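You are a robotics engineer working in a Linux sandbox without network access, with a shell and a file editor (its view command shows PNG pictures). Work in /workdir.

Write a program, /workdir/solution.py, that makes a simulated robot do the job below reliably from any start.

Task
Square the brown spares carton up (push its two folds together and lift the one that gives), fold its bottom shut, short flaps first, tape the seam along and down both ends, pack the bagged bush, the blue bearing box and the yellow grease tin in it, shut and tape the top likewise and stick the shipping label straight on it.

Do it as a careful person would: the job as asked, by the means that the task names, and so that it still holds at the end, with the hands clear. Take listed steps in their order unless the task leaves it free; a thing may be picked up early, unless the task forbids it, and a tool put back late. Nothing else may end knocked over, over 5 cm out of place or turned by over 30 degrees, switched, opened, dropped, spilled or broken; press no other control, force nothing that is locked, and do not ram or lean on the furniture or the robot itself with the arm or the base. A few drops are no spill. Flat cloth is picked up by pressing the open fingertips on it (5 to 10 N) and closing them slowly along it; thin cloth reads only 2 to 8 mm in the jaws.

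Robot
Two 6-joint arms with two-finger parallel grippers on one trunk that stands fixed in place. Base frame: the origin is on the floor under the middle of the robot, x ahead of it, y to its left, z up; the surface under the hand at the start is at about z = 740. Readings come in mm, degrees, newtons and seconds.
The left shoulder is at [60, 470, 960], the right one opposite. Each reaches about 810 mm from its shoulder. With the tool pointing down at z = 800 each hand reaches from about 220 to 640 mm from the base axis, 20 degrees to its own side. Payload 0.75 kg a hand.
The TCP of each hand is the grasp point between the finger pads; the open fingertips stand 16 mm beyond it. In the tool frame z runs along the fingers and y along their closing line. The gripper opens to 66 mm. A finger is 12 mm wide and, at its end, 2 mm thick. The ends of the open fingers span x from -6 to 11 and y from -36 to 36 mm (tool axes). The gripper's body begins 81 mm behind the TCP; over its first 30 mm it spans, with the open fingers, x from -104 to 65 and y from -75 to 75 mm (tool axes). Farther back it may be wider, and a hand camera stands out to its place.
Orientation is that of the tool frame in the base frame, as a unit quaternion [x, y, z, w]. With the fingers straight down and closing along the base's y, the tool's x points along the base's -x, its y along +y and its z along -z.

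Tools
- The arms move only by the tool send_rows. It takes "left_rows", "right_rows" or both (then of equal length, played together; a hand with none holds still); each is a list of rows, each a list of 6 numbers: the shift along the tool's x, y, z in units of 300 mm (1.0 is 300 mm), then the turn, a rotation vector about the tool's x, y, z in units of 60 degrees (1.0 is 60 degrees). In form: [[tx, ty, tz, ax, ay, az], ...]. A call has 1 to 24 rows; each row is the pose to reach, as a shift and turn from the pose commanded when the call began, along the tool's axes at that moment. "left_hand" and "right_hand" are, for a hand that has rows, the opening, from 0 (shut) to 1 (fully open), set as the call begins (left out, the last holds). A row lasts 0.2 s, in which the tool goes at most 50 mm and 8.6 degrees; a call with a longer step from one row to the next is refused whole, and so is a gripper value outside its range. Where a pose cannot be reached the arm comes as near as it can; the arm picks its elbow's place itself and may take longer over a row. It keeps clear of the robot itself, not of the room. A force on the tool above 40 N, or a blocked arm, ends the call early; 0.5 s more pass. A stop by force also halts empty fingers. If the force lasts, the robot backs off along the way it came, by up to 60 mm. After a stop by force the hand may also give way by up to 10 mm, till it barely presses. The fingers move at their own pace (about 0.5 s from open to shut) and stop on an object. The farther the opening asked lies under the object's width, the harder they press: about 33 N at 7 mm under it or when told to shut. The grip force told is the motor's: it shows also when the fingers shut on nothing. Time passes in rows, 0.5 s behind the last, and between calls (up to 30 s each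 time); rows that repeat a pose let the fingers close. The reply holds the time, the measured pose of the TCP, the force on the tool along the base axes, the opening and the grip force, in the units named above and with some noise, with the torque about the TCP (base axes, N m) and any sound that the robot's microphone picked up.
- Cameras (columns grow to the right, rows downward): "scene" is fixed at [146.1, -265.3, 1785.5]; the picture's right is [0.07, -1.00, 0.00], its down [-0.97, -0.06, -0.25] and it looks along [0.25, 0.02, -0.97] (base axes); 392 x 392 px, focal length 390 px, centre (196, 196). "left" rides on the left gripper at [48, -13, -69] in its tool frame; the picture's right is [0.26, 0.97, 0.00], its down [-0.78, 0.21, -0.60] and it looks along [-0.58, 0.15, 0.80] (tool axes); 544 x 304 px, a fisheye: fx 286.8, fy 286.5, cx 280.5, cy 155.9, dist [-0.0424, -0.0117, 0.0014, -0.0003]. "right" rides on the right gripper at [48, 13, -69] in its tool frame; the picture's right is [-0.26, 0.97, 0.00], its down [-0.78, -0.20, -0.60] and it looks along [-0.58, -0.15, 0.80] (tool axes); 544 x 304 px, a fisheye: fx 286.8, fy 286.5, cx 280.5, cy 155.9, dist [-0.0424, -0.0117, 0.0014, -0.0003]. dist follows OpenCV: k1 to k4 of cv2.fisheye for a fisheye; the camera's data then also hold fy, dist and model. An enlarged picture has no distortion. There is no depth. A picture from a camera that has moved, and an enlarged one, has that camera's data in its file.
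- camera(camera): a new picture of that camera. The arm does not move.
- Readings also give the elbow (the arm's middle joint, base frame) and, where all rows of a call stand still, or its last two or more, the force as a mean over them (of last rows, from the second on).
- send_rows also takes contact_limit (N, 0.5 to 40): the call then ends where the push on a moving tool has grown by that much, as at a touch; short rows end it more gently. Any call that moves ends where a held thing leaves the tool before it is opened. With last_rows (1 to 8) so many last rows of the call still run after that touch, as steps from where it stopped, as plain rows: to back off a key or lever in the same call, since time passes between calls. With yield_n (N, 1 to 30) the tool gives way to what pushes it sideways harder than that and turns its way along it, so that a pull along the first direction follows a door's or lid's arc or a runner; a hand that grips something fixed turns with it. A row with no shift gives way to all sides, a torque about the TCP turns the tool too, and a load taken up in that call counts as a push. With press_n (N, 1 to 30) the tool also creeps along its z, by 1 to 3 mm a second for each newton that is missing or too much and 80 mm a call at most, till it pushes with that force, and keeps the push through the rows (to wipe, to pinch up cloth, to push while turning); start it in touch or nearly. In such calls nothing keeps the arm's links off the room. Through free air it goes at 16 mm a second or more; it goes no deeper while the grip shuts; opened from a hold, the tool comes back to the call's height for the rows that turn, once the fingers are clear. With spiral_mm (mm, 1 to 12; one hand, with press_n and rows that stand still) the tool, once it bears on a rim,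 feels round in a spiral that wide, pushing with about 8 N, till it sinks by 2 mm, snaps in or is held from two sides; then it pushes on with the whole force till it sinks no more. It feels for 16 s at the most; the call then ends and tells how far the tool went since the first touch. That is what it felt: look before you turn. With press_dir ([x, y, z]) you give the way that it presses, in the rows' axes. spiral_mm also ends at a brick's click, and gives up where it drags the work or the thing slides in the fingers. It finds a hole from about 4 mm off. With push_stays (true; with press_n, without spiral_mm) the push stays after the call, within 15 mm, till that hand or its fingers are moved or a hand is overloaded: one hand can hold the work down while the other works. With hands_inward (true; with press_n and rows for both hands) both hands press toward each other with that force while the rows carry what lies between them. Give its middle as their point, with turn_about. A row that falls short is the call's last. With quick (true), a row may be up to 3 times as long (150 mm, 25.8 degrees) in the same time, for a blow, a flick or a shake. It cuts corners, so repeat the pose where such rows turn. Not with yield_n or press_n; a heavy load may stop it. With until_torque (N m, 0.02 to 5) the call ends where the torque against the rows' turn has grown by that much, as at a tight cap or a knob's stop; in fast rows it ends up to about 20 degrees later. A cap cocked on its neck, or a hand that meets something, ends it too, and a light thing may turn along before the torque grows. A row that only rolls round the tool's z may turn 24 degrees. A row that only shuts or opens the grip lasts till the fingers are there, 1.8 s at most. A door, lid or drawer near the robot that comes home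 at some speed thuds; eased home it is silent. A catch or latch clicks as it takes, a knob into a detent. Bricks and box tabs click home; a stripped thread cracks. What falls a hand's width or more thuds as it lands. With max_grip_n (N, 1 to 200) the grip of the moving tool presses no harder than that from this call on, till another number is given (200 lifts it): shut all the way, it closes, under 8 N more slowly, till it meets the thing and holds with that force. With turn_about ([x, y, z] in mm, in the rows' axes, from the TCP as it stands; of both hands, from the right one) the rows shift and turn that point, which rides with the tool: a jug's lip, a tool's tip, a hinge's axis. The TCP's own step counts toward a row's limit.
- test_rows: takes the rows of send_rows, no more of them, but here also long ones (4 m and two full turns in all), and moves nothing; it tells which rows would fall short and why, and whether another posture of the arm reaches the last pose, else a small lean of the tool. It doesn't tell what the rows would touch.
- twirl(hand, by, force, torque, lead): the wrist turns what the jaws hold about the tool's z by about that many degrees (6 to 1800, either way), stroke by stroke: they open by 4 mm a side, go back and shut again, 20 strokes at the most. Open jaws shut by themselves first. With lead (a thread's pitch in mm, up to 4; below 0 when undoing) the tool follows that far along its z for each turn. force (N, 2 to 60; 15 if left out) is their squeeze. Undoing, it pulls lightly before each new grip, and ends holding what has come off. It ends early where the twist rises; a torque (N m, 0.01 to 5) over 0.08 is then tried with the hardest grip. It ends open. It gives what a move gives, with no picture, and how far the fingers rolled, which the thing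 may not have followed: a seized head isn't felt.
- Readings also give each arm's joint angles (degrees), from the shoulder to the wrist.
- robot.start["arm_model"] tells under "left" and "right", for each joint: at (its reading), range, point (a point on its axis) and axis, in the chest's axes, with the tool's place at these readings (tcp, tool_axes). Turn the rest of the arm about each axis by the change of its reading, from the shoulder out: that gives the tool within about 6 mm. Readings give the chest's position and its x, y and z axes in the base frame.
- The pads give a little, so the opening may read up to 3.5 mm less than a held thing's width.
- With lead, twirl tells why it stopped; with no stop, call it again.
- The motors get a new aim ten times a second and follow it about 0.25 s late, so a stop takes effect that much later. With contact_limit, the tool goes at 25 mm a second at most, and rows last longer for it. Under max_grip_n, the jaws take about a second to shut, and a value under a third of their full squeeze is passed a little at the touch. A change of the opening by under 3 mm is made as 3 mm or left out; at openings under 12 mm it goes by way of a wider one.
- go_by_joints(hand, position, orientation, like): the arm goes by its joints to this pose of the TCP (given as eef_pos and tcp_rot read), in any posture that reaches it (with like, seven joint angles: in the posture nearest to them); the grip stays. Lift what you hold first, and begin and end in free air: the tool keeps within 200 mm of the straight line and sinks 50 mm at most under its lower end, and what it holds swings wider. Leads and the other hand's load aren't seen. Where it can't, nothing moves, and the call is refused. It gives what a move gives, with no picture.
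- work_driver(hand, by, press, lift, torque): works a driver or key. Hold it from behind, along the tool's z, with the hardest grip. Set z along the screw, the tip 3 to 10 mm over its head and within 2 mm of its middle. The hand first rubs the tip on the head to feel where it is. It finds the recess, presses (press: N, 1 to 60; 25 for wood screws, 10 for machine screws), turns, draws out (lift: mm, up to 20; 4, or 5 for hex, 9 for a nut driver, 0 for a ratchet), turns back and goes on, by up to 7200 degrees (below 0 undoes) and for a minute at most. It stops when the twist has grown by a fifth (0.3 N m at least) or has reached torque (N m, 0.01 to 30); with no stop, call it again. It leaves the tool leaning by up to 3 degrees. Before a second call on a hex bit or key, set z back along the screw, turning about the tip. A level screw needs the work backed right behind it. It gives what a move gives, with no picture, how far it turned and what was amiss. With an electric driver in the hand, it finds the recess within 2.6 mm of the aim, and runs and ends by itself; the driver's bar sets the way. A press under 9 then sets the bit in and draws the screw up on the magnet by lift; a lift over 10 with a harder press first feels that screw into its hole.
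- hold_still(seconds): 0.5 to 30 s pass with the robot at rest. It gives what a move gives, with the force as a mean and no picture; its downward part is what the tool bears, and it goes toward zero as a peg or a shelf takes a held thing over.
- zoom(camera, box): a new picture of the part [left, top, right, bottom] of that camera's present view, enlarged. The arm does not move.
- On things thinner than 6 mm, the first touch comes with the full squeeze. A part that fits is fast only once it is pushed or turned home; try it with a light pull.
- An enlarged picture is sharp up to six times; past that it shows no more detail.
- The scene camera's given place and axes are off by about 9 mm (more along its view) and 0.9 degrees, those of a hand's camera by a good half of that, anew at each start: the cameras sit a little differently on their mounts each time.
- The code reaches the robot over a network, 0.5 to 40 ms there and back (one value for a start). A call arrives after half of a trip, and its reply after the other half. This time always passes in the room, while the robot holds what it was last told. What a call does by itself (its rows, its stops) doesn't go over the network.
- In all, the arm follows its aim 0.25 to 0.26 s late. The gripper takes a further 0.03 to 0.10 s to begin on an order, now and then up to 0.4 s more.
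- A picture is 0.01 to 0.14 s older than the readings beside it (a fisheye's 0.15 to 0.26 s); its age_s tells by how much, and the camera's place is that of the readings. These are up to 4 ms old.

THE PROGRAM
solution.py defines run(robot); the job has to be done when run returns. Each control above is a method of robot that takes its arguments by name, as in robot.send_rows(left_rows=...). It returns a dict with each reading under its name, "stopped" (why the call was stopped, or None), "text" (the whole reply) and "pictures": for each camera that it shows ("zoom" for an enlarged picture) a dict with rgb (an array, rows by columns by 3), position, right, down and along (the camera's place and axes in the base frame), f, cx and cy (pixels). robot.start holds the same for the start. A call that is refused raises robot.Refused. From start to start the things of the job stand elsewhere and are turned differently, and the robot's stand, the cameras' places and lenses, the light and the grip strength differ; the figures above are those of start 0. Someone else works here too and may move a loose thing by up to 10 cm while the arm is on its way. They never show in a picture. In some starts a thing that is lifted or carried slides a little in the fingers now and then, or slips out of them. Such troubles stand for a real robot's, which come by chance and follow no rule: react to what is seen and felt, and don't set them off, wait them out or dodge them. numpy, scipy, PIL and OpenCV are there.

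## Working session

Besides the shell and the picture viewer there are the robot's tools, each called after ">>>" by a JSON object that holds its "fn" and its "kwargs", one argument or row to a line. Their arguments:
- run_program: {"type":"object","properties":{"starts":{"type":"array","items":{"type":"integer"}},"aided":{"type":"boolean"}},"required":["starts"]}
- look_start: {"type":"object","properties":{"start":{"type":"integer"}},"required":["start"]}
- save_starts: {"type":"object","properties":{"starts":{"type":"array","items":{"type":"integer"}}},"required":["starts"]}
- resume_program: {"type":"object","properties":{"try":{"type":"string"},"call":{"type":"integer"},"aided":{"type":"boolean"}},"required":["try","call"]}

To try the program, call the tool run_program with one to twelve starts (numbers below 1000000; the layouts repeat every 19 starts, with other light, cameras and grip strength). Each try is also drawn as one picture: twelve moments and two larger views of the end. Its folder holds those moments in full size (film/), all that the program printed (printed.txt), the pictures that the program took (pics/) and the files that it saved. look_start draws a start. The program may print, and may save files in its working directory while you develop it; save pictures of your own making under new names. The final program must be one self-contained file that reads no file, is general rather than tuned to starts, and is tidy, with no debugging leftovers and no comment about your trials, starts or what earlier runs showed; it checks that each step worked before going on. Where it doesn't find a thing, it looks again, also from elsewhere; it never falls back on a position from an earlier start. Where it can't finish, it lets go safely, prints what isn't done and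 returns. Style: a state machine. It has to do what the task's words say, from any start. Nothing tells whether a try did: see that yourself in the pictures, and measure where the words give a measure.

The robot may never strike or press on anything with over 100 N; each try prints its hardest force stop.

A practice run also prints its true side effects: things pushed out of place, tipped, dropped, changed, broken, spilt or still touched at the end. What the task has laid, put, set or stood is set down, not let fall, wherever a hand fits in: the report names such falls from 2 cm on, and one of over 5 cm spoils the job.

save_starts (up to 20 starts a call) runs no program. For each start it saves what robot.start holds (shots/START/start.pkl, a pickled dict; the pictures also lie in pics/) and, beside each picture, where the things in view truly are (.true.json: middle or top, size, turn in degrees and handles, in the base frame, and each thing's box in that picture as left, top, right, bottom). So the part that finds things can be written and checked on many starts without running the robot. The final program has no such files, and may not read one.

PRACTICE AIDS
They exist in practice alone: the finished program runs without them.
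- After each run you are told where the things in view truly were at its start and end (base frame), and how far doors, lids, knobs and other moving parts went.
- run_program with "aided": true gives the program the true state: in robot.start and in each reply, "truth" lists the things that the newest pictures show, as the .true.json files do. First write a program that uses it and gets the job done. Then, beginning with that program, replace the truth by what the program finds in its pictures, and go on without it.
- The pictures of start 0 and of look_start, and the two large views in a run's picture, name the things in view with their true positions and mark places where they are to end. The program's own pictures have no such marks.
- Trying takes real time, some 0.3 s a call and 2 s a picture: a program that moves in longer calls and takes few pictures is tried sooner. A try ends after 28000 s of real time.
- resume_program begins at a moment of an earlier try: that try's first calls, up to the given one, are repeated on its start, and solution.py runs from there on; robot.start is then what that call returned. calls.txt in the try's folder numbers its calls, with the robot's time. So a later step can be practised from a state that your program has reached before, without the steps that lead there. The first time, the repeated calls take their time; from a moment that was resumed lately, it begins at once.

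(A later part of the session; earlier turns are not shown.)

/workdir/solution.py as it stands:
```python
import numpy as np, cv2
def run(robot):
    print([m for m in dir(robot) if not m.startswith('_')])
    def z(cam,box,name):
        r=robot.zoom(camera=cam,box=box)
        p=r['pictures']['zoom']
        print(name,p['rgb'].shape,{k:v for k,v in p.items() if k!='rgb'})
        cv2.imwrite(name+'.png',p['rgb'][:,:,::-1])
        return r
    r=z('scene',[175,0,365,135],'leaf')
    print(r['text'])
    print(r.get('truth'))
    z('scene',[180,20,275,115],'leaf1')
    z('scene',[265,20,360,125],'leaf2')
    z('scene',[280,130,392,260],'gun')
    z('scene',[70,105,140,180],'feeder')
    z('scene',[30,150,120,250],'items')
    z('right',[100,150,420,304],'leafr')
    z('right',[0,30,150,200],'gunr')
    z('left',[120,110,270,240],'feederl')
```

>>> {"fn": "run_program", "kwargs": {
  "starts": [0],
  "aided": true
}}

```text
start 0: the program ran to its end; ended at 0 s after 9 calls; force stops 0; side effects: none; picture: runs/002_start0/film.png
truly, at the start (base frame, mm): brown spares carton middle [386.0, -213.0, 742.0], turned -79.0 degrees; bagged bush middle [295.0, 28.0, 760.0], turned -78.0 degrees; brown spares carton inside top [343.0, -222.0, 828.0], turned -79.0 degrees; blue bearing box middle [350.0, 136.0, 751.0], turned -157.0 degrees; yellow grease tin middle [474.0, 160.0, 755.0], turned 13.0 degrees; shipping label middle [515.0, 11.0, 815.0], turned -75.0 degrees; brown spares carton left wall middle [380.0, -179.0, 749.0], turned to 2.0 degrees (shut 90.0, open 0.0); brown spares carton back wall middle [418.0, -380.0, 752.0], turned to 178.0 degrees (shut 90.0, open 0.0); brown spares carton left bottom flap middle [291.0, -196.0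, 749.0], turned to 0.0 degrees (shut 90.0, open 0.0); brown spares carton front bottom flap middle [294.0, -231.0, 742.0], turned to 0.0 degrees (shut 90.0, open 0.0); brown spares carton left top flap middle [468.0, -162.0, 749.0], turned to 0.0 degrees (shut 90.0, open 0.0); brown spares carton front top flap middle [479.0, -196.0, 742.0], turned to 0.0 degrees (shut 90.0, open 0.0); brown spares carton back bottom flap middle [326.0, -398.0, 752.0], turned to 0.0 degrees (shut 90.0, open 0.0); brown spares carton back top flap middle [511.0, -363.0, 752.0], turned to 0.0 degrees (shut 90.0, open 0.0); label feeder middle [540.0, 18.0, 777.0], turned -75.0 degrees; carton leaflet middle [740.0, -391.0, 873.0], turned -95.0 degrees
truly, at the end (base frame, mm): brown spares carton middle [386.0, -213.0, 742.0], turned -79.0 degrees; bagged bush middle [295.0, 28.0, 760.0], turned -78.0 degrees; brown spares carton inside top [343.0, -222.0, 828.0], turned -79.0 degrees; blue bearing box middle [350.0, 136.0, 751.0], turned -157.0 degrees; yellow grease tin middle [474.0, 160.0, 755.0], turned 13.0 degrees; shipping label middle [515.0, 11.0, 815.0], turned -75.0 degrees; brown spares carton left wall middle [380.0, -179.0, 749.0], turned to 2.0 degrees (shut 90.0, open 0.0); brown spares carton back wall middle [418.0, -380.0, 752.0], turned to 178.0 degrees (shut 90.0, open 0.0); brown spares carton left bottom flap middle [291.0, -196.0, 749.0], turned to 0.0 degrees (shut 90.0, open 0.0); brown spares carton front bottom flap middle [294.0, -231.0, 742.0], turned to 0.0 degrees (shut 90.0, open 0.0); brown spares carton left top flap middle [468.0, -162.0, 749.0], turned to 0.0 degrees (shut 90.0, open 0.0); brown spares carton front top flap middle [479.0, -196.0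, 742.0], turned to 0.0 degrees (shut 90.0, open 0.0); brown spares carton back bottom flap middle [326.0, -398.0, 752.0], turned to 0.0 degrees (shut 90.0, open 0.0); brown spares carton back top flap middle [511.0, -363.0, 752.0], turned to 0.0 degrees (shut 90.0, open 0.0); label feeder middle [540.0, 18.0, 777.0], turned -75.0 degrees; carton leaflet middle [740.0, -391.0, 873.0], turned -95.0 degrees
truly, parts that move: brown spares carton left wall turns from 90 (shut) to 0 (open) degrees: 2 at the start, 2 to 2 on the way, 2 at the end; brown spares carton back wall turns from 90 (shut) to 0 (open) degrees: 178 at the start, 178 to 178 on the way, 178 at the end; brown spares carton left bottom flap turns from 90 (shut) to 0 (open) degrees: 0 at the start, 0 to 0 on the way, 0 at the end; brown spares carton front bottom flap turns from 90 (shut) to 0 (open) degrees: 0 at the start, 0 to 0 on the way, 0 at the end; brown spares carton left top flap turns from 90 (shut) to 0 (open) degrees: 0 at the start, 0 to 0 on the way, 0 at the end; brown spares carton front top flap turns from 90 (shut) to 0 (open) degrees: 0 at the start, 0 to 0 on the way, 0 at the end; brown spares carton back bottom flap turns from 90 (shut) to 0 (open) degrees: 0 at the start, 0 to 0 on the way, 0 at the end; brown spares carton back top flap turns from 90 (shut) to 0 (open) degrees: 0 at the start, 0 to 0 on the way, 0 at the end
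, -363.0, 752.0], 'handles': [[545.0, -356.0, 752.0]], 'moves': 'turns', 'axis': [-0.19, 0.98, 0.0], 'pivot': [468.0, -371.0, 752.0], 'now': 0.0, 'shut_open': [90.0, 0.0]}, {'name': 'label feeder', 'centre': [540.0, 18.0, 777.0], 'size': [120.0, 118.0, 75.0], 'yaw': -75.0, 'tilt': 0, 'foot_top_z': [740.0, 815.0]}, {'name': 'carton leaflet', 'centre': [740.0, -391.0, 873.0], 'size': [420.0, 193.0, 265.0], 'yaw': -95.0, 'tilt': 0, 'foot_top_z': [740.0, 1005.0]}]
leaf1 (392, 392, 3) {'position': array([ 146.1, -265.3, 1785.5]), 'right': array([ 0.067 , -0.9978,  0.    ]), 'down': array([-0.9655, -0.0649, -0.2523]), 'along': array([ 0.2518,  0.0169, -0.9676]), 'f': 1607.4, 'cx': 66.0, 'cy': 726.2, 'age_s': 0.047}
leaf2 (392, 392, 3) {'position': array([ 146.1, -265.3, 1785.5]), 'right': array([ 0.067 , -0.9978,  0.    ]), 'down': array([-0.9655, -0.0649, -0.2523]), 'along': array([ 0.2518,  0.0169, -0.9676]), 'f': 1454.3, 'cx': -238.9, 'cy': 657.1, 'age_s': 0.021}
gun (392, 392, 3) {'position': array([ 146.1, -265.3, 1785.5]), 'right': array([ 0.067 , -0.9978,  0.    ]), 'down': array([-0.9655, -0.0649, -0.2523]), 'along': array([ 0.2518,  0.0169, -0.9676]), 'f': 1174.7, 'cx': -199.0, 'cy': 199.0, 'age_s': 0.027}
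feeder (392, 392, 3) {'position': array([ 146.1, -265.3, 1785.5]), 'right': array([ 0.067 , -0.9978,  0.    ]), 'down': array([-0.9655, -0.0649, -0.2523]), 'along': array([ 0.2518,  0.0169, -0.9676]), 'f': 2036.1, 'cx': 671.6, 'cy': 475.6, 'age_s': 0.024}
items (392, 392, 3) {'position': array([ 146.1, -265.3, 1785.5]), 'right': array([ 0.067 , -0.9978,  0.    ]), 'down': array([-0.9655, -0.0649, -0.2523]), 'along': array([ 0.2518,  0.0169, -0.9676]), 'f': 1527.0, 'cx': 670.3, 'cy': 180.3, 'age_s': 0.041}
leafr (544, 544, 3) {'position': array([ 347.2, -246.6, 1097.5]), 'right': array([ 0.253 ,  0.9674, -0.0113]), 'down': array([ 0.7834, -0.1981,  0.589 ]), 'along': array([ 0.5676, -0.1579, -0.808 ]), 'f': 367.2, 'cx': 319.3, 'cy': 145.1, 'age_s': 0.215}
gunr (544, 544, 3) {'position': array([ 347.2, -246.6, 1097.5]), 'right': array([ 0.253 ,  0.9674, -0.0113]), 'down': array([ 0.7834, -0.1981,  0.589 ]), 'along': array([ 0.5676, -0.1579, -0.808 ]), 'f': 225.1, 'cx': 482.4, 'cy': 482.4, 'age_s': 0.209}
feederl (544, 544, 3) {'position': array([ 229.5,   64.4, 1128.9]), 'right': array([-0.2509,  0.9679,  0.0154]), 'down': array([0.7804, 0.1928, 0.5949]), 'along': array([ 0.5727,  0.1612, -0.8037]), 'f': 865.5, 'cx': 575.7, 'cy': 200.8, 'age_s': 0.244}
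```

```bash
cd /workdir; ls -R runs/002_start0; head -c 1500 runs/002_start0/printed.txt; cat runs/002_start0/calls.txt; cd runs/002_start0; python3 -c "
import cv2,numpy as np,glob
import os
def L(n):
    f=glob.glob('**/'+n+'.png',recursive=True)[0]
    return cv2.resize(cv2.imread(f),(520,520),interpolation=cv2.INTER_CUBIC)
N=['leaf','leaf1','leaf2','gun','feeder','items','leafr','gunr','feederl']
cv2.imwrite('/workdir/tmp/a.png',np.vstack([np.hstack([L(n) for n in N[i*3:i*3+3]]) for i in range(3)]))
"
```

```text
runs/002_start0:
calls.txt
feeder.png
feederl.png
film
film.png
gun.png
gunr.png
items.png
leaf.png
leaf1.png
leaf2.png
leafr.png
pics
printed.txt
solution.py

runs/002_start0/film:
00_0s.png
01_0s.png
02_0s.png
03_0s.png
04_0s.png
05_0s.png
06_0s.png
07_0s.png
08_0s.png
09_0s.png
10_0s.png
11_0s.png

runs/002_start0/pics:
000_left.json
000_left.png
000_right.json
000_right.png
000_scene.json
000_scene.png
001_zoom.json
001_zoom.png
002_zoom.json
002_zoom.png
003_zoom.json
003_zoom.png
004_zoom.json
004_zoom.png
005_zoom.json
005_zoom.png
006_zoom.json
006_zoom.png
007_zoom.json
007_zoom.png
008_zoom.json
008_zoom.png
009_zoom.json
009_zoom.png
['Refused', 'start']
leaf (392, 392, 3) {'position': array([ 146.1, -265.3, 1785.5]), 'right': array([ 0.067 , -0.9978,  0.    ]), 'down': array([-0.9655, -0.0649, -0.2523]), 'along': array([ 0.2518,  0.0169, -0.9676]), 'f': 803.7, 'cx': 43.3, 'cy': 404.4, 'age_s': 0.041}
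2.06 times; it has an f, cx and cy of its own
[{'name': 'brown spares carton', 'centre': [386.0, -213.0, 742.0], 'size': [240.0, 101.0, 4.0], 'yaw': -79.0, 'tilt': 0, 'foot_top_z': [740.0, 743.0]}, {'name': 'bagged bush', 'centre': [295.0, 28.0, 760.0], 'size': [42.0, 42.0, 40.0], 'yaw': -78.0, 'tilt': 0, 'foot_top_z': [740.0, 780.0]}, {'name': 'brown spares carton inside', 'top': [343.0, -222.0, 828.0], 'size': [228.0, 158.0], 'yaw': -79.0}, {'name': 'blue bearing box', 'centre': [350.0, 136.0, 751.0], 'size': [52.0, 52.0, 22.0], 'yaw': -157.0, 'tilt': 0, 'foot_top_z': [740.0, 762.0]}, {'name': 'yellow grease tin', 'centre': [474.0, 160.0, 755.0], 'size': [50.0, 50.0, 30.0], 'yaw': 13.0, 'tilt': 0, 'foot_top_z': [740.0, 770.0]}, {'name': 'shipping label', 'centre': [515.0, 11.0, 815.0], 'size': [76.0, 114.0, 0.0], 'yaw': -75.0, 'tilt': 0, 'foot_top_z': [814.0, 816.0]}, {'name': 'brown spares carton left wall', 'centre': [380.0, -179.0, 749.0], 'moves': 'turns', 'axis': [-0.98, -0.19, 0.0], 'pivot': [396.0, -262.0, 750.0], 'now': 2.0, 'shut_open': [90.0, 0.0]}, {'name': 'brown spares carton back wall', 'centre': [418.0, -380.0, 752.0], 'moves': 'turns', 'axis': [-0.98, -0.19, 0.0], 'pivot': [441.0, -498.0, 71 0.0 s zoom
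2 0.1 s zoom
3 0.1 s zoom
4 0.2 s zoom
5 0.2 s zoom
6 0.2 s zoom
7 0.3 s zoom
8 0.3 s zoom
9 0.4 s zoom
```

View /workdir/tmp/a.png

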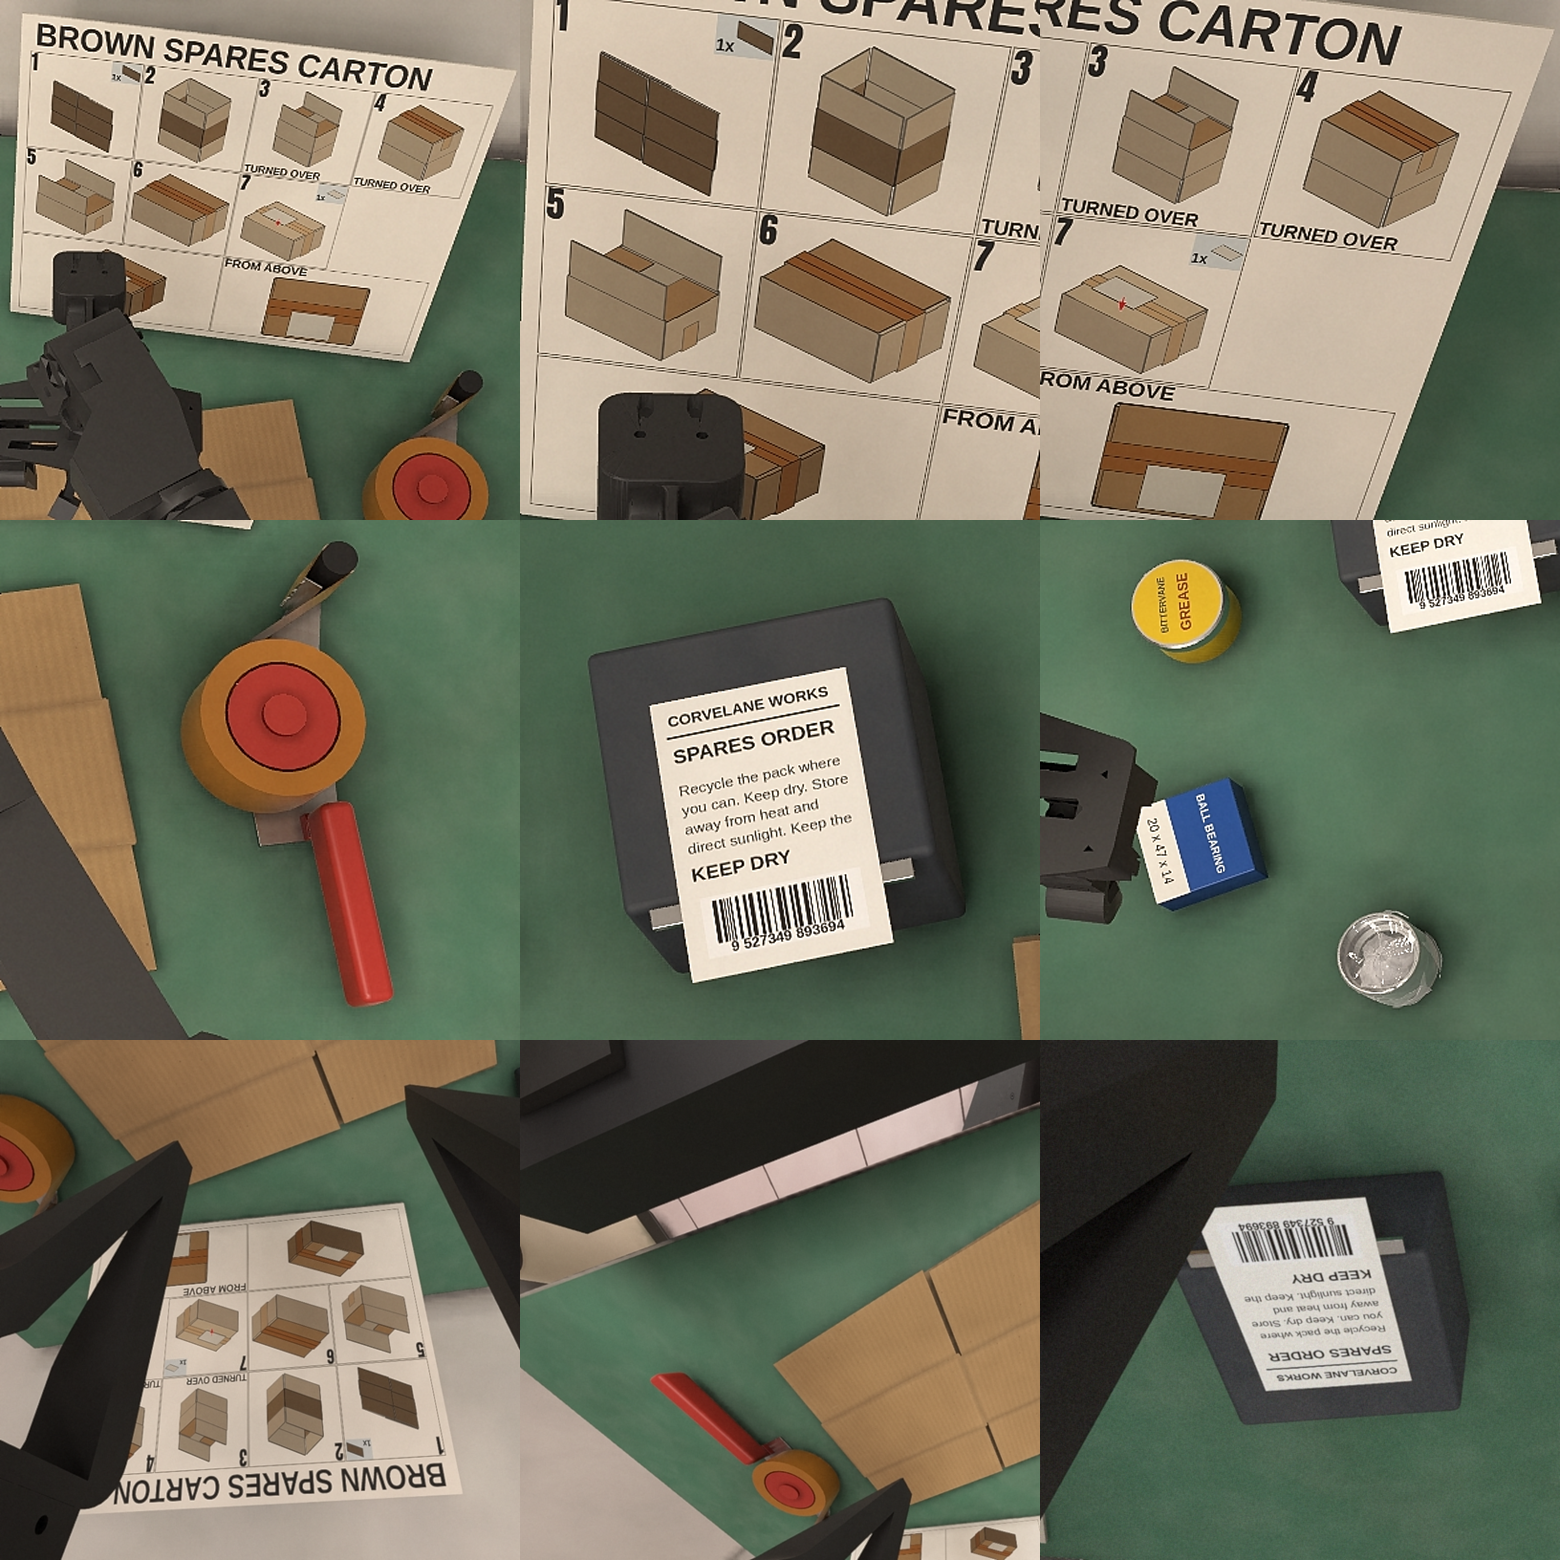

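View /workdir/runs/002_start0/film.png

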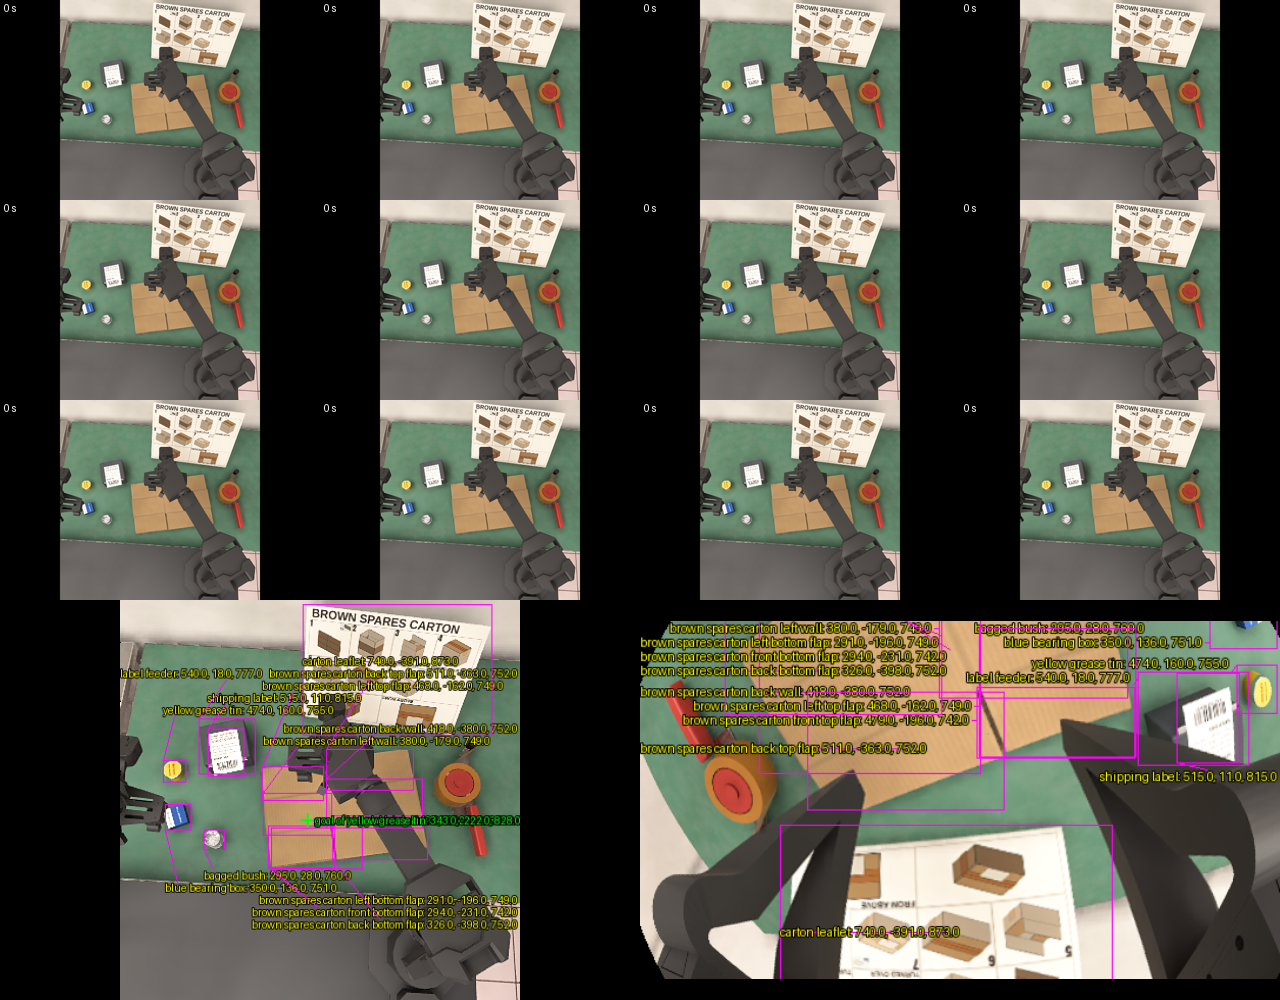

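```bash
cd /workdir; mkdir -p dev; cat > dev/base.py <<'E'
import time, pickle
import numpy as np, cv2
from scipy.spatial.transform import Rotation as Rot
np.set_printoptions(precision=1, suppress=True, linewidth=200)
HANDS=('left','right')
def unit(v):
    v=np.asarray(v,float); return v/np.linalg.norm(v)
def rot(axis,deg):
    return Rot.from_rotvec(unit(axis)*np.radians(deg)).as_matrix()
def rz(d): return rot([0,0,1],d)
def ry(d): return rot([0,1,0],d)
def rx(d): return rot([1,0,0],d)
DOWN=np.diag([-1.,1.,-1.])
def frame(z,y=None,x=None):
    z=unit(z)
    if y is not None:
        x=unit(np.cross(y,z))
    else:
        x=unit(np.asarray(x,float)-z*np.dot(x,z))
    return np.column_stack([x,np.cross(z,x),z])
def V(*a): return np.array(a,float)
def rvec(R): return np.degrees(Rot.from_matrix(R).as_rotvec())
def rmat(v): return Rot.from_rotvec(np.radians(v)).as_matrix()
SH={'left':V(60,470,960),'right':V(60,-470,960)}
LIM=np.array([[-175,175],[-104,70],[2,178],[-175,175],[-105,126],[-175,175]],float)
L1=305.9; A1=11.23; L2=300.; L3=199.7
def fk(h,q):
    s=-1 if h=='left' else 1
    R1=rz(s*q[0]); el=SH[h]+R1@ry(q[1]+A1)@V(0,0,L1)
    R3=R1@ry(q[1]+q[2]); w=el+R3@V(0,0,L2)
    R=R3@rz(s*q[3])@ry(q[4])@rz(s*q[5])
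    return w+R[:,2]*L3,R,el,w
def ik(h,p,R):
    s=-1 if h=='left' else 1
    w=p-R[:,2]*L3-SH[h]
    d=np.linalg.norm(w)
    if d>L1+L2-0.5 or d<30: return []
    az=np.degrees(np.arctan2(w[1],w[0])); el=np.degrees(np.arctan2(np.hypot(w[0],w[1]),w[2]))
    a=np.degrees(np.arccos((L1**2+d*d-L2**2)/(2*L1*d))); b=np.degrees(np.arccos((L2**2+d*d-L1**2)/(2*L2*d)))
    q2=el-a-A1; q3=el+b-q2
    M=(rz(az)@ry(q2+q3)).T@R
    q5=np.degrees(np.arccos(np.clip(M[2,2],-1,1)))
    q4=np.degrees(np.arctan2(M[1,2],M[0,2])); q6=np.degrees(np.arctan2(M[2,1],-M[2,0]))
    wr=lambda x:(x+180)%360-180
    return [V(s*az,q2,q3,s*q4,q5,s*q6),V(s*az,q2,q3,wr(s*q4+180),-q5,wr(s*q6+180))]
def margin(q): return float(np.min(np.minimum(q-LIM[:,0],LIM[:,1]-q)))

class Rig:
    def __init__(s,robot,cmd=None):
        s.robot=robot; s.r=robot.start; s.n=0; s.log=[]
        s.cmd={h:s.pose(h) for h in HANDS} if cmd is None else cmd
    def pose(s,h):
        return V(*s.r[h+'_eef_pos']),Rot.from_quat(s.r[h+'_tcp_rot']).as_matrix()
    def q(s,h): return np.delete(V(*s.r[h+'_joint angles']),2)
    def took(s,r,what=''):
        s.r={**s.r,**r}; s.n+=1
        return r
    def show(s,tag=''):
        for h in HANDS:
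            p,R=s.pose(h); c,C=s.cmd[h]
            print(f'#{s.n} t={s.r["t"]} {tag} {h[0]} p',p,'err',p-c,rvec(R@C.T),'F',s.r[h+'_force'],'T',s.r[h+'_torque'],'w',s.r[h+'_grip_width'],'q',s.q(h).round())
        if s.r.get('stopped'): print('   STOPPED',s.r['stopped'])
    def move(s,left=None,right=None,lh=None,rh=None,step=40,turn=8,**kw):
        ways={h:w for h,w in (('left',left),('right',right)) if w is not None}
        for h in ways:
            if isinstance(ways[h],tuple): ways[h]=[ways[h]]
        n=max(len(w) for w in ways.values())
        for h in ways: ways[h]=[s.cmd[h]]+list(ways[h])+[ways[h][-1]]*(n-len(ways[h]))
        P={h:[] for h in ways}
        for i in range(n):
            k=1
            for h,w in ways.items():
                k=max(k,int(np.ceil(np.linalg.norm(w[i+1][0]-w[i][0])/step)),int(np.ceil(np.linalg.norm(rvec(w[i][1].T@w[i+1][1]))/turn)))
            for h,w in ways.items():
                v=rvec(w[i][1].T@w[i+1][1])
                for j in range(1,k+1):
                    P[h].append((w[i][0]+(w[i+1][0]-w[i][0])*j/k,w[i][1]@rmat(v*j/k)))
        N=len(next(iter(P.values())))
        for a in range(0,N,20):
            args=dict(kw)
            for h in P:
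                c,C=s.cmd[h]
                args[h+'_rows']=[[float(x) for x in np.r_[C.T@(p-c)/300,rvec(C.T@R)/60]] for p,R in P[h][a:a+20]]
            if lh is not None: args['left_hand']=lh
            if rh is not None: args['right_hand']=rh
            r=s.took(s.robot.send_rows(**args))
            if r['stopped']:
                print('STOP',r['stopped'])
                for h in P: s.cmd[h]=s.pose(h)
                return r
            for h in P: s.cmd[h]=P[h][a:a+20][-1]
        return r
    def joints(s,h,p,R,like=None):
        kw={} if like is None else {'like':[float(x) for x in np.insert(like,2,0)]}
        r=s.took(s.robot.go_by_joints(hand=h,position=[float(x) for x in p],orientation=[float(x) for x in Rot.from_matrix(R).as_quat()],**kw))
        s.cmd[h]=(V(*p),R); return r
    def grip(s,h,v,n=3,**kw):
        return s.move(**{h:[s.cmd[h]]*n,h[0]+'h':v},**kw)
    def cam(s,c,name=None):
        r=s.robot.camera(camera=c); s.n+=1; s.truth=r.get('truth')
        p=r['pictures'][c]
        if name: cv2.imwrite(name+'.png',p['rgb'][:,:,::-1])
        return p
    def zoom(s,c,box,name=None):
        r=s.robot.zoom(camera=c,box=[float(b) for b in box]); s.n+=1; s.truth=r.get('truth')
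        p=r['pictures']['zoom']
        if name: cv2.imwrite(name+'.png',p['rgb'][:,:,::-1])
        return p
    def look(s,at,size,name=None,c='scene'):
        P=s.robot.start['pictures']['scene'] if not hasattr(s,'scene') else s.scene
        u=project(P,V(*at)); d=np.dot(V(*at)-P['position'],P['along']); k=size/2*P['f']/d
        k=min(k,195)
        u=np.clip(u,k,392-k)
        return s.zoom('scene',[u[0]-k,u[1]-k,u[0]+k,u[1]+k],name)
    def tr(s,tag=''):
        out=[]
        for t in s.truth or []:
            n=t['name'].replace('brown spares ','').replace('carton ','')
            if 'now' in t: out.append(f"{n}={t['now']:.0f}")
            elif n in('carton','red tape gun','shipping label') or 'tape' in n: out.append(f"{n}@{t.get('centre')} yaw{t.get('yaw')} tilt{t.get('tilt')}")
        print('   TRUTH',tag,'; '.join(out))
def project(P,X):
    d=np.asarray(X,float)-P['position']
    x,y,z=d@P['right'],d@P['down'],d@P['along']
    if 'dist' in P:
        r=np.hypot(x,y)+1e-9; th=np.arctan2(r,z); k=P['dist']
        td=th*(1+k[0]*th**2+k[1]*th**4+k[2]*th**6+k[3]*th**8)
        return np.stack([P['cx']+P['f']*td*x/r,P['cy']+P['fy']*td*y/r],-1)
    return np.stack([P['cx']+P['f']*x/z,P['cy']+P['f']*y/z],-1)
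def ray(P,u):
    u=np.asarray(u,float)
    x=(u[...,0]-P['cx'])/P['f']; y=(u[...,1]-P['cy'])/P.get('fy',P['f']); z=np.ones_like(x)
    if 'dist' in P:
        td=np.hypot(x,y)+1e-9; th=td.copy(); k=P['dist']
        for _ in range(8): th=td/(1+k[0]*th**2+k[1]*th**4+k[2]*th**6+k[3]*th**8)
        x,y,z=x/td*np.sin(th),y/td*np.sin(th),np.cos(th)
    d=x[...,None]*P['right']+y[...,None]*P['down']+z[...,None]*P['along']
    return d/np.linalg.norm(d,axis=-1,keepdims=True)
def onplane(P,u,z):
    d=ray(P,u); return P['position']+d*((z-P['position'][2])/d[...,2])[...,None]
CAM={'left':(V(48,-13,-69),unit([-.58,.15,.8])),'right':(V(48,13,-69),unit([-.58,-.15,.8]))}
def aim(h,target,direction,dist,y):
    """pose whose camera looks at target along direction"""
    c,a=CAM[h]
    R=frame(direction,y=y)@frame(a,y=[0,1,0]).T
    return V(*target)-unit(direction)*dist-R@c,R
E
cat > dev/mk.sh <<'E'
#!/bin/bash
cd /workdir; cat dev/base.py "$@" > solution.py; python3 -m py_compile solution.py
E
chmod +x dev/mk.sh
cat > dev/mont.py <<'E'
import sys,cv2,numpy as np,glob,os
# usage: mont.py run cols width names...
run=sorted(glob.glob('/workdir/runs/*'))[-1] if sys.argv[1]=='last' else glob.glob('/workdir/runs/'+sys.argv[1]+'*')[0]
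cols=int(sys.argv[2]); W=int(sys.argv[3])
fs=[]
for n in sys.argv[4:]: fs+=sorted(glob.glob(run+'/'+n+'.png'))
ims=[]
for f in fs:
    im=cv2.imread(f); im=cv2.resize(im,(W,int(im.shape[0]*W/im.shape[1])),interpolation=cv2.INTER_CUBIC if W>im.shape[1] else cv2.INTER_AREA)
    cv2.putText(im,os.path.basename(f)[:-4],(4,16),0,0.55,(255,0,255),2); ims.append(im)
rows=[]
for i in range(0,len(ims),cols):
    r=ims[i:i+cols]; H=max(x.shape[0] for x in r)
    r=[np.vstack([x,np.zeros((H-x.shape[0],W,3),np.uint8)]) for x in r]
    while len(r)<cols: r.append(np.zeros((H,W,3),np.uint8))
    rows.append(np.hstack(r))
cv2.imwrite('/workdir/tmp/a.png',np.vstack(rows)); print(run,len(fs))
E
cat > dev/t1.py <<'E'
import sys; sys.path.insert(0,'/workdir/dev')
from base import *
import json
d=pickle.load(open('/workdir/shots/0/start.pkl','rb'))
for h in HANDS:
    q=np.delete(V(*d['arm_model'][h]['at']),2)
    p,R,el,w=fk(h,q); print(p,d[h+'_eef_pos'],R.round(3).T*100,np.array(d['arm_model'][h]['tool_axes'])*100,ik(h,p,R))
# trunk edge
for s,px in [(0,[(10,272),(240,285)]),(13,[(5,289),(320,263)]),(12,[(55,385),(340,85)]),(4,[(30,258),(320,255)]),(15,[(5,254),(380,293)]),(6,[(5,293),(340,295)]),(7,[(10,362),(300,292)])]:
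    P=pickle.load(open(f'/workdir/shots/{s}/start.pkl','rb'))['pictures']['scene']
    print(s,[onplane(P,V(*u),z)[:2] for z in (850,880,910) for u in px])
E
python3 dev/t1.py
```

```text
[ 277.3   79.1 1059.7] [277.4, 79.1, 1059.7] [[-100.     0.6    0.8]
 [   0.6  100.     1.3]
 [  -0.8    1.3 -100. ]] [[-100.     0.5    0.7]
 [   0.5  100.     1.3]
 [  -0.7    1.3 -100. ]] [array([60.9, 18.6, 64.8,  0. , 97.4, 60.6]), array([  60.9,   18.6,   64.8, -180. ,  -97.4, -119.4])]
[ 394.7 -259.9 1027.6] [394.7, -260.1, 1027.4] [[-100.    -0.3    1.4]
 [  -0.3  100.    -0.9]
 [  -1.4   -0.9 -100. ]] [[-100.    -0.2    1.3]
 [  -0.3  100.    -0.9]
 [  -1.3   -0.9 -100. ]] [array([32.1,  7.7, 86.5, -0. , 86.7, 31.9]), array([  32.1,    7.7,   86.5,  180. ,  -86.7, -148.1])]
0 [array([175.1, 176.9]), array([ 181.5, -366.2]), array([174.1, 162.7]), array([ 180.4, -363. ]), array([173.2, 148.5]), array([ 179.2, -359.8])]
13 [array([204.5, 384.6]), array([ 207. , -358.3]), array([201.6, 374.3]), array([ 204.1, -351.1]), array([198.8, 364. ]), array([ 201.1, -343.9])]
12 [array([166.6, 307.4]), array([ 190.6, -631.1]), array([155.6, 306.9]), array([ 178.7, -596.7]), array([144.6, 306.3]), array([ 166.8, -562.3])]
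4 [array([209.1, 348.1]), array([ 189.1, -363.1]), array([209.9, 335.7]), array([ 190.5, -353.9]), array([210.7, 323.3]), array([ 191.9, -344.7])]
15 [array([164.5, 374. ]), array([ 158.7, -371.2]), array([158.4, 360.4]), array([ 152.8, -359.7]), array([152.3, 346.8]), array([ 146.9, -348.1])]
6 [array([165.8, 216.6]), array([ 174.4, -433.1]), array([164.9, 204.4]), array([ 173.2, -424. ]), array([163.9, 192.3]), array([ 171.9, -414.9])]
7 [array([199.6, 331.5]), array([ 179.3, -303.4]), array([202.3, 317.5]), array([ 182.6, -296.7]), array([205. , 303.5]), array([ 186. , -289.9])]
```

```bash
cd /workdir; cat > dev/e1.py <<'E'
def run(robot):
    g=Rig(robot); g.show('start')
    t0=time.time()
    r=g.move(right=(V(400,-450,1000),DOWN),left=(V(350,250,1000),DOWN)); print(time.time()-t0, r.keys(), r['text']); g.show()
    g.cam('scene','sc'); print(g.truth)
    G=V(480,-566,769)
    g.move(right=aim('right',G,[0.3,0,-1],300,[0,1,0])); g.show(); g.cam('right','v1'); g.tr()
    g.zoom('right',[130,0,430,300],'z1')
    N=V(575,-545,769)
    g.move(right=aim('right',N,[0.2,0,-1],200,[0,1,0])); g.show(); g.cam('right','v2')
    g.zoom('right',[180,50,380,250],'z2')
    g.move(right=aim('right',N,[0.3,-0.8,-0.7],220,[1,0.3,0])); g.show(); g.cam('right','v3')
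    g.zoom('right',[180,50,380,250],'z3')
    g.move(right=aim('right',G,[0.0,-0.8,-0.6],260,[1,0,0])); g.show(); g.cam('right','v4')
    g.zoom('right',[130,0,430,300],'z4')
    g.move(right=aim('right',N,[0.2,0,-1],250,[0,1,0]))
    g.move(right=aim('right',N,[0.3,0.8,-0.7],220,[-1,0.3,0])); g.show(); g.cam('right','v5')
    g.zoom('right',[180,50,380,250],'z5')
    g.move(right=aim('right',N,[0.2,0,-1],250,[0,1,0]))
    g.move(right=aim('right',N,[-0.6,0,-0.8],200,[0,1,0])); g.show(); g.cam('right','v6')
    g.zoom('right',[180,50,380,250],'z6')
    g.move(right=aim('right',V(180,-300,830),[-1,0,-0.35],330,[0,1,0])); g.show(); g.cam('right','v7')
    print(time.time()-t0)
E
dev/mk.sh dev/e1.py
```

```text
(no output)
```

>>> {"fn": "run_program", "kwargs": {
  "starts": [7],
  "aided": true
}}

```text
start 7: the program ran to its end; ended at 21 s after 24 calls; force stops 0; side effects: none; picture: runs/003_start7/film.png
truly, at the start (base frame, mm): brown spares carton middle [420.0, -145.0, 742.0], turned -90.0 degrees; bagged bush middle [479.0, 24.0, 760.0], turned 2.0 degrees; brown spares carton inside top [375.0, -145.0, 828.0], turned -90.0 degrees; blue bearing box middle [333.0, 129.0, 751.0], turned 61.0 degrees; yellow grease tin middle [444.0, 146.0, 755.0], turned 51.0 degrees; shipping label middle [550.0, 80.0, 815.0], turned -90.0 degrees; brown spares carton back bottom flap middle [326.0, -315.0, 752.0], turned to 0.0 degrees (shut 90.0, open 0.0); brown spares carton front bottom flap middle [326.0, -145.0, 742.0], turned to 0.0 degrees (shut 90.0, open 0.0); brown spares carton back wall middle [420.0, -315.0, 752.0], turned to 178.0 degrees (shut 90.0, open 0.0); brown spares carton left bottom flap middle [330.0, -110.0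, 749.0], turned to 0.0 degrees (shut 90.0, open 0.0); brown spares carton left wall middle [420.0, -110.0, 749.0], turned to 2.0 degrees (shut 90.0, open 0.0); brown spares carton back top flap middle [514.0, -315.0, 752.0], turned to 0.0 degrees (shut 90.0, open 0.0); brown spares carton front top flap middle [514.0, -145.0, 742.0], turned to 0.0 degrees (shut 90.0, open 0.0); brown spares carton left top flap middle [510.0, -110.0, 749.0], turned to 0.0 degrees (shut 90.0, open 0.0); label feeder middle [576.0, 80.0, 777.0], turned -90.0 degrees; red tape gun middle [449.0, -566.0, 769.0], turned 10.0 degrees
truly, at the end (base frame, mm): brown spares carton middle [420.0, -145.0, 742.0], turned -90.0 degrees; bagged bush middle [479.0, 24.0, 760.0], turned 2.0 degrees; brown spares carton inside top [375.0, -145.0, 828.0], turned -90.0 degrees; blue bearing box middle [333.0, 129.0, 751.0], turned 61.0 degrees; yellow grease tin middle [444.0, 146.0, 755.0], turned 51.0 degrees; shipping label middle [550.0, 80.0, 815.0], turned -90.0 degrees; brown spares carton back bottom flap middle [326.0, -315.0, 752.0], turned to 0.0 degrees (shut 90.0, open 0.0); brown spares carton back wall middle [420.0, -315.0, 752.0], turned to 178.0 degrees (shut 90.0, open 0.0); brown spares carton front bottom flap middle [326.0, -145.0, 742.0], turned to 0.0 degrees (shut 90.0, open 0.0); brown spares carton back top flap middle [514.0, -315.0, 752.0], turned to 0.0 degrees (shut 90.0, open 0.0); brown spares carton left bottom flap middle [330.0, -110.0, 749.0], turned to 0.0 degrees (shut 90.0, open 0.0); brown spares carton left wall middle [420.0, -110.0, 749.0], turned to 2.0 degrees (shut 90.0, open 0.0); brown spares carton front top flap middle [514.0, -145.0, 742.0], turned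 to 0.0 degrees (shut 90.0, open 0.0); brown spares carton left top flap middle [510.0, -110.0, 749.0], turned to 0.0 degrees (shut 90.0, open 0.0); red tape gun middle [449.0, -566.0, 769.0], turned 10.0 degrees; label feeder middle [576.0, 80.0, 777.0], turned -90.0 degrees
truly, parts that move: brown spares carton back bottom flap turns from 90 (shut) to 0 (open) degrees: 0 at the start, 0 to 0 on the way, 0 at the end; brown spares carton front bottom flap turns from 90 (shut) to 0 (open) degrees: 0 at the start, 0 to 0 on the way, 0 at the end; brown spares carton back wall turns from 90 (shut) to 0 (open) degrees: 178 at the start, 178 to 178 on the way, 178 at the end; brown spares carton left bottom flap turns from 90 (shut) to 0 (open) degrees: 0 at the start, 0 to 0 on the way, 0 at the end; brown spares carton left wall turns from 90 (shut) to 0 (open) degrees: 2 at the start, 2 to 2 on the way, 2 at the end; brown spares carton back top flap turns from 90 (shut) to 0 (open) degrees: 0 at the start, 0 to 0 on the way, 0 at the end; brown spares carton front top flap turns from 90 (shut) to 0 (open) degrees: 0 at the start, 0 to 0 on the way, 0 at the end; brown spares carton left top flap turns from 90 (shut) to 0 (open) degrees: 0 at the start, 0 to 0 on the way, 0 at the end
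]
#3 t=3.2  l p [349.2 249.6 997.4] err [-0.8 -0.4 -2.6] [ 0.1  0.5 -0.1] F [2.5, -2.2, 0.4] T [0.09, 0.02, -0.01] w 65.9 q [37.  2. 99.  0. 79. 37.]
#3 t=3.2  r p [ 414.4 -563.4  973.9] err [-2.3  2.8 -0.5] [ 0.7 -0.1 -0.3] F [-2.5, 0.7, -0.2] T [0.05, -0.07, 0.0] w 65.9 q [-16.  17.  86.   2.  98. -20.]
   TRUTH  carton@[420.0, -145.0, 742.0] yaw-90.0 tilt0; shipping label@[550.0, 80.0, 815.0] yaw-90.0 tilt0; red tape gun@[449.0, -566.0, 769.0] yaw10.0 tilt0; right wall=2; right bottom flap=-0; right top flap=-0; back wall=178; back bottom flap=0; back top flap=0; left bottom flap=0; left wall=2
#6 t=4.8  l p [349.1 249.8 997.3] err [-0.9 -0.2 -2.7] [ 0.1  0.5 -0.1] F [1.5, -1.1, 0.5] T [0.06, 0.02, 0.01] w 65.9 q [37.  2. 99.  0. 79. 37.]
#6 t=4.8  r p [ 550.3 -543.1  880.7] err [-0.5  2.1 -0.7] [ 0.8  0.1 -0.2] F [-4.2, 1.0, -0.3] T [-0.02, -0.04, 0.0] w 65.9 q [-10.  56.  36.   4. 113. -13.]
#9 t=7.7  l p [349.2 249.9 997.4] err [-0.8 -0.1 -2.6] [ 0.   0.6 -0.1] F [1.4, -1.4, 0.1] T [0.04, 0.03, 0.01] w 65.9 q [37.  2. 99.  0. 79. 37.]
#9 t=7.7  r p [ 536.8 -444.3  843.2] err [ -1.    2.  -10.1] [0.7 1.2 0.1] F [3.0, 0.3, -1.2] T [0.03, 0.08, -0.03] w 65.9 q [  8.  27.  96. -16.  47.  83.]
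#12 t=8.9  l p [349.1 250.  997.4] err [-0.9  0.  -2.6] [ 0.   0.6 -0.1] F [0.9, -1.6, 0.8] T [0.05, 0.04, 0.02] w 65.9 q [37.  2. 99.  0. 79. 37.]
#12 t=8.9  r p [ 480.9 -422.3  865.8] err [ 1.1  2.7 -6.9] [0.5 0.8 0.1] F [2.3, 0.4, 0.0] T [0.05, -0.08, 0.0] w 65.9 q [ 15.  20. 102. -21.  57. 110.]
#16 t=15.0  l p [348.9 250.2 997.6] err [-1.1  0.2 -2.4] [ 0.   0.6 -0.1] F [1.4, -1.1, -0.1] T [0.03, 0.06, -0.04] w 65.9 q [ 37.   2. 100.   0.  79.  37.]
#16 t=15.0  r p [ 539.1 -640.6  852. ] err [ 0.8  3.2 -1.3] [ 0.7  0.3 -0.1] F [1.6, -0.6, 1.6] T [0.02, 0.06, 0.07] w 65.9 q [ -25.   43.   66.   14.   79. -106.]
#20 t=18.6  l p [348.8 250.3 997.8] err [-1.2  0.3 -2.2] [ 0.   0.5 -0. ] F [0.8, -0.5, 0.0] T [0.02, 0.05, 0.0] w 65.9 q [ 37.   2. 100.   0.  79.  37.]
#20 t=18.6  r p [ 546.1 -544.7  925.5] err [-96.6   0.5  63.5] [  0.5 -46.2  -0.6] F [-4.4, 1.4, -0.2] T [-0.08, -0.08, 0.01] w 65.9 q [-10.  58.  25.   4. 125. -12.]
#23 t=21.1  l p [348.8 250.4 997.9] err [-1.2  0.4 -2.1] [-0.1  0.5 -0. ] F [1.3, -0.5, -0.3] T [-0.01, 0.01, -0.01] w 65.9 q [ 37.   2. 100.   0.  79.  37.]
#23 t=21.1  r p [ 351.3 -297.8  799.9] err [ -59.4    2.4 -112.6] [  0.6 -46.9   0.2] F [0.0, 0.2, 0.1] T [-0.06, 0.05, 0.01] w 65.9 q [ 18.  50.  83.  23. 103.   9.]
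44.80488467216492
```

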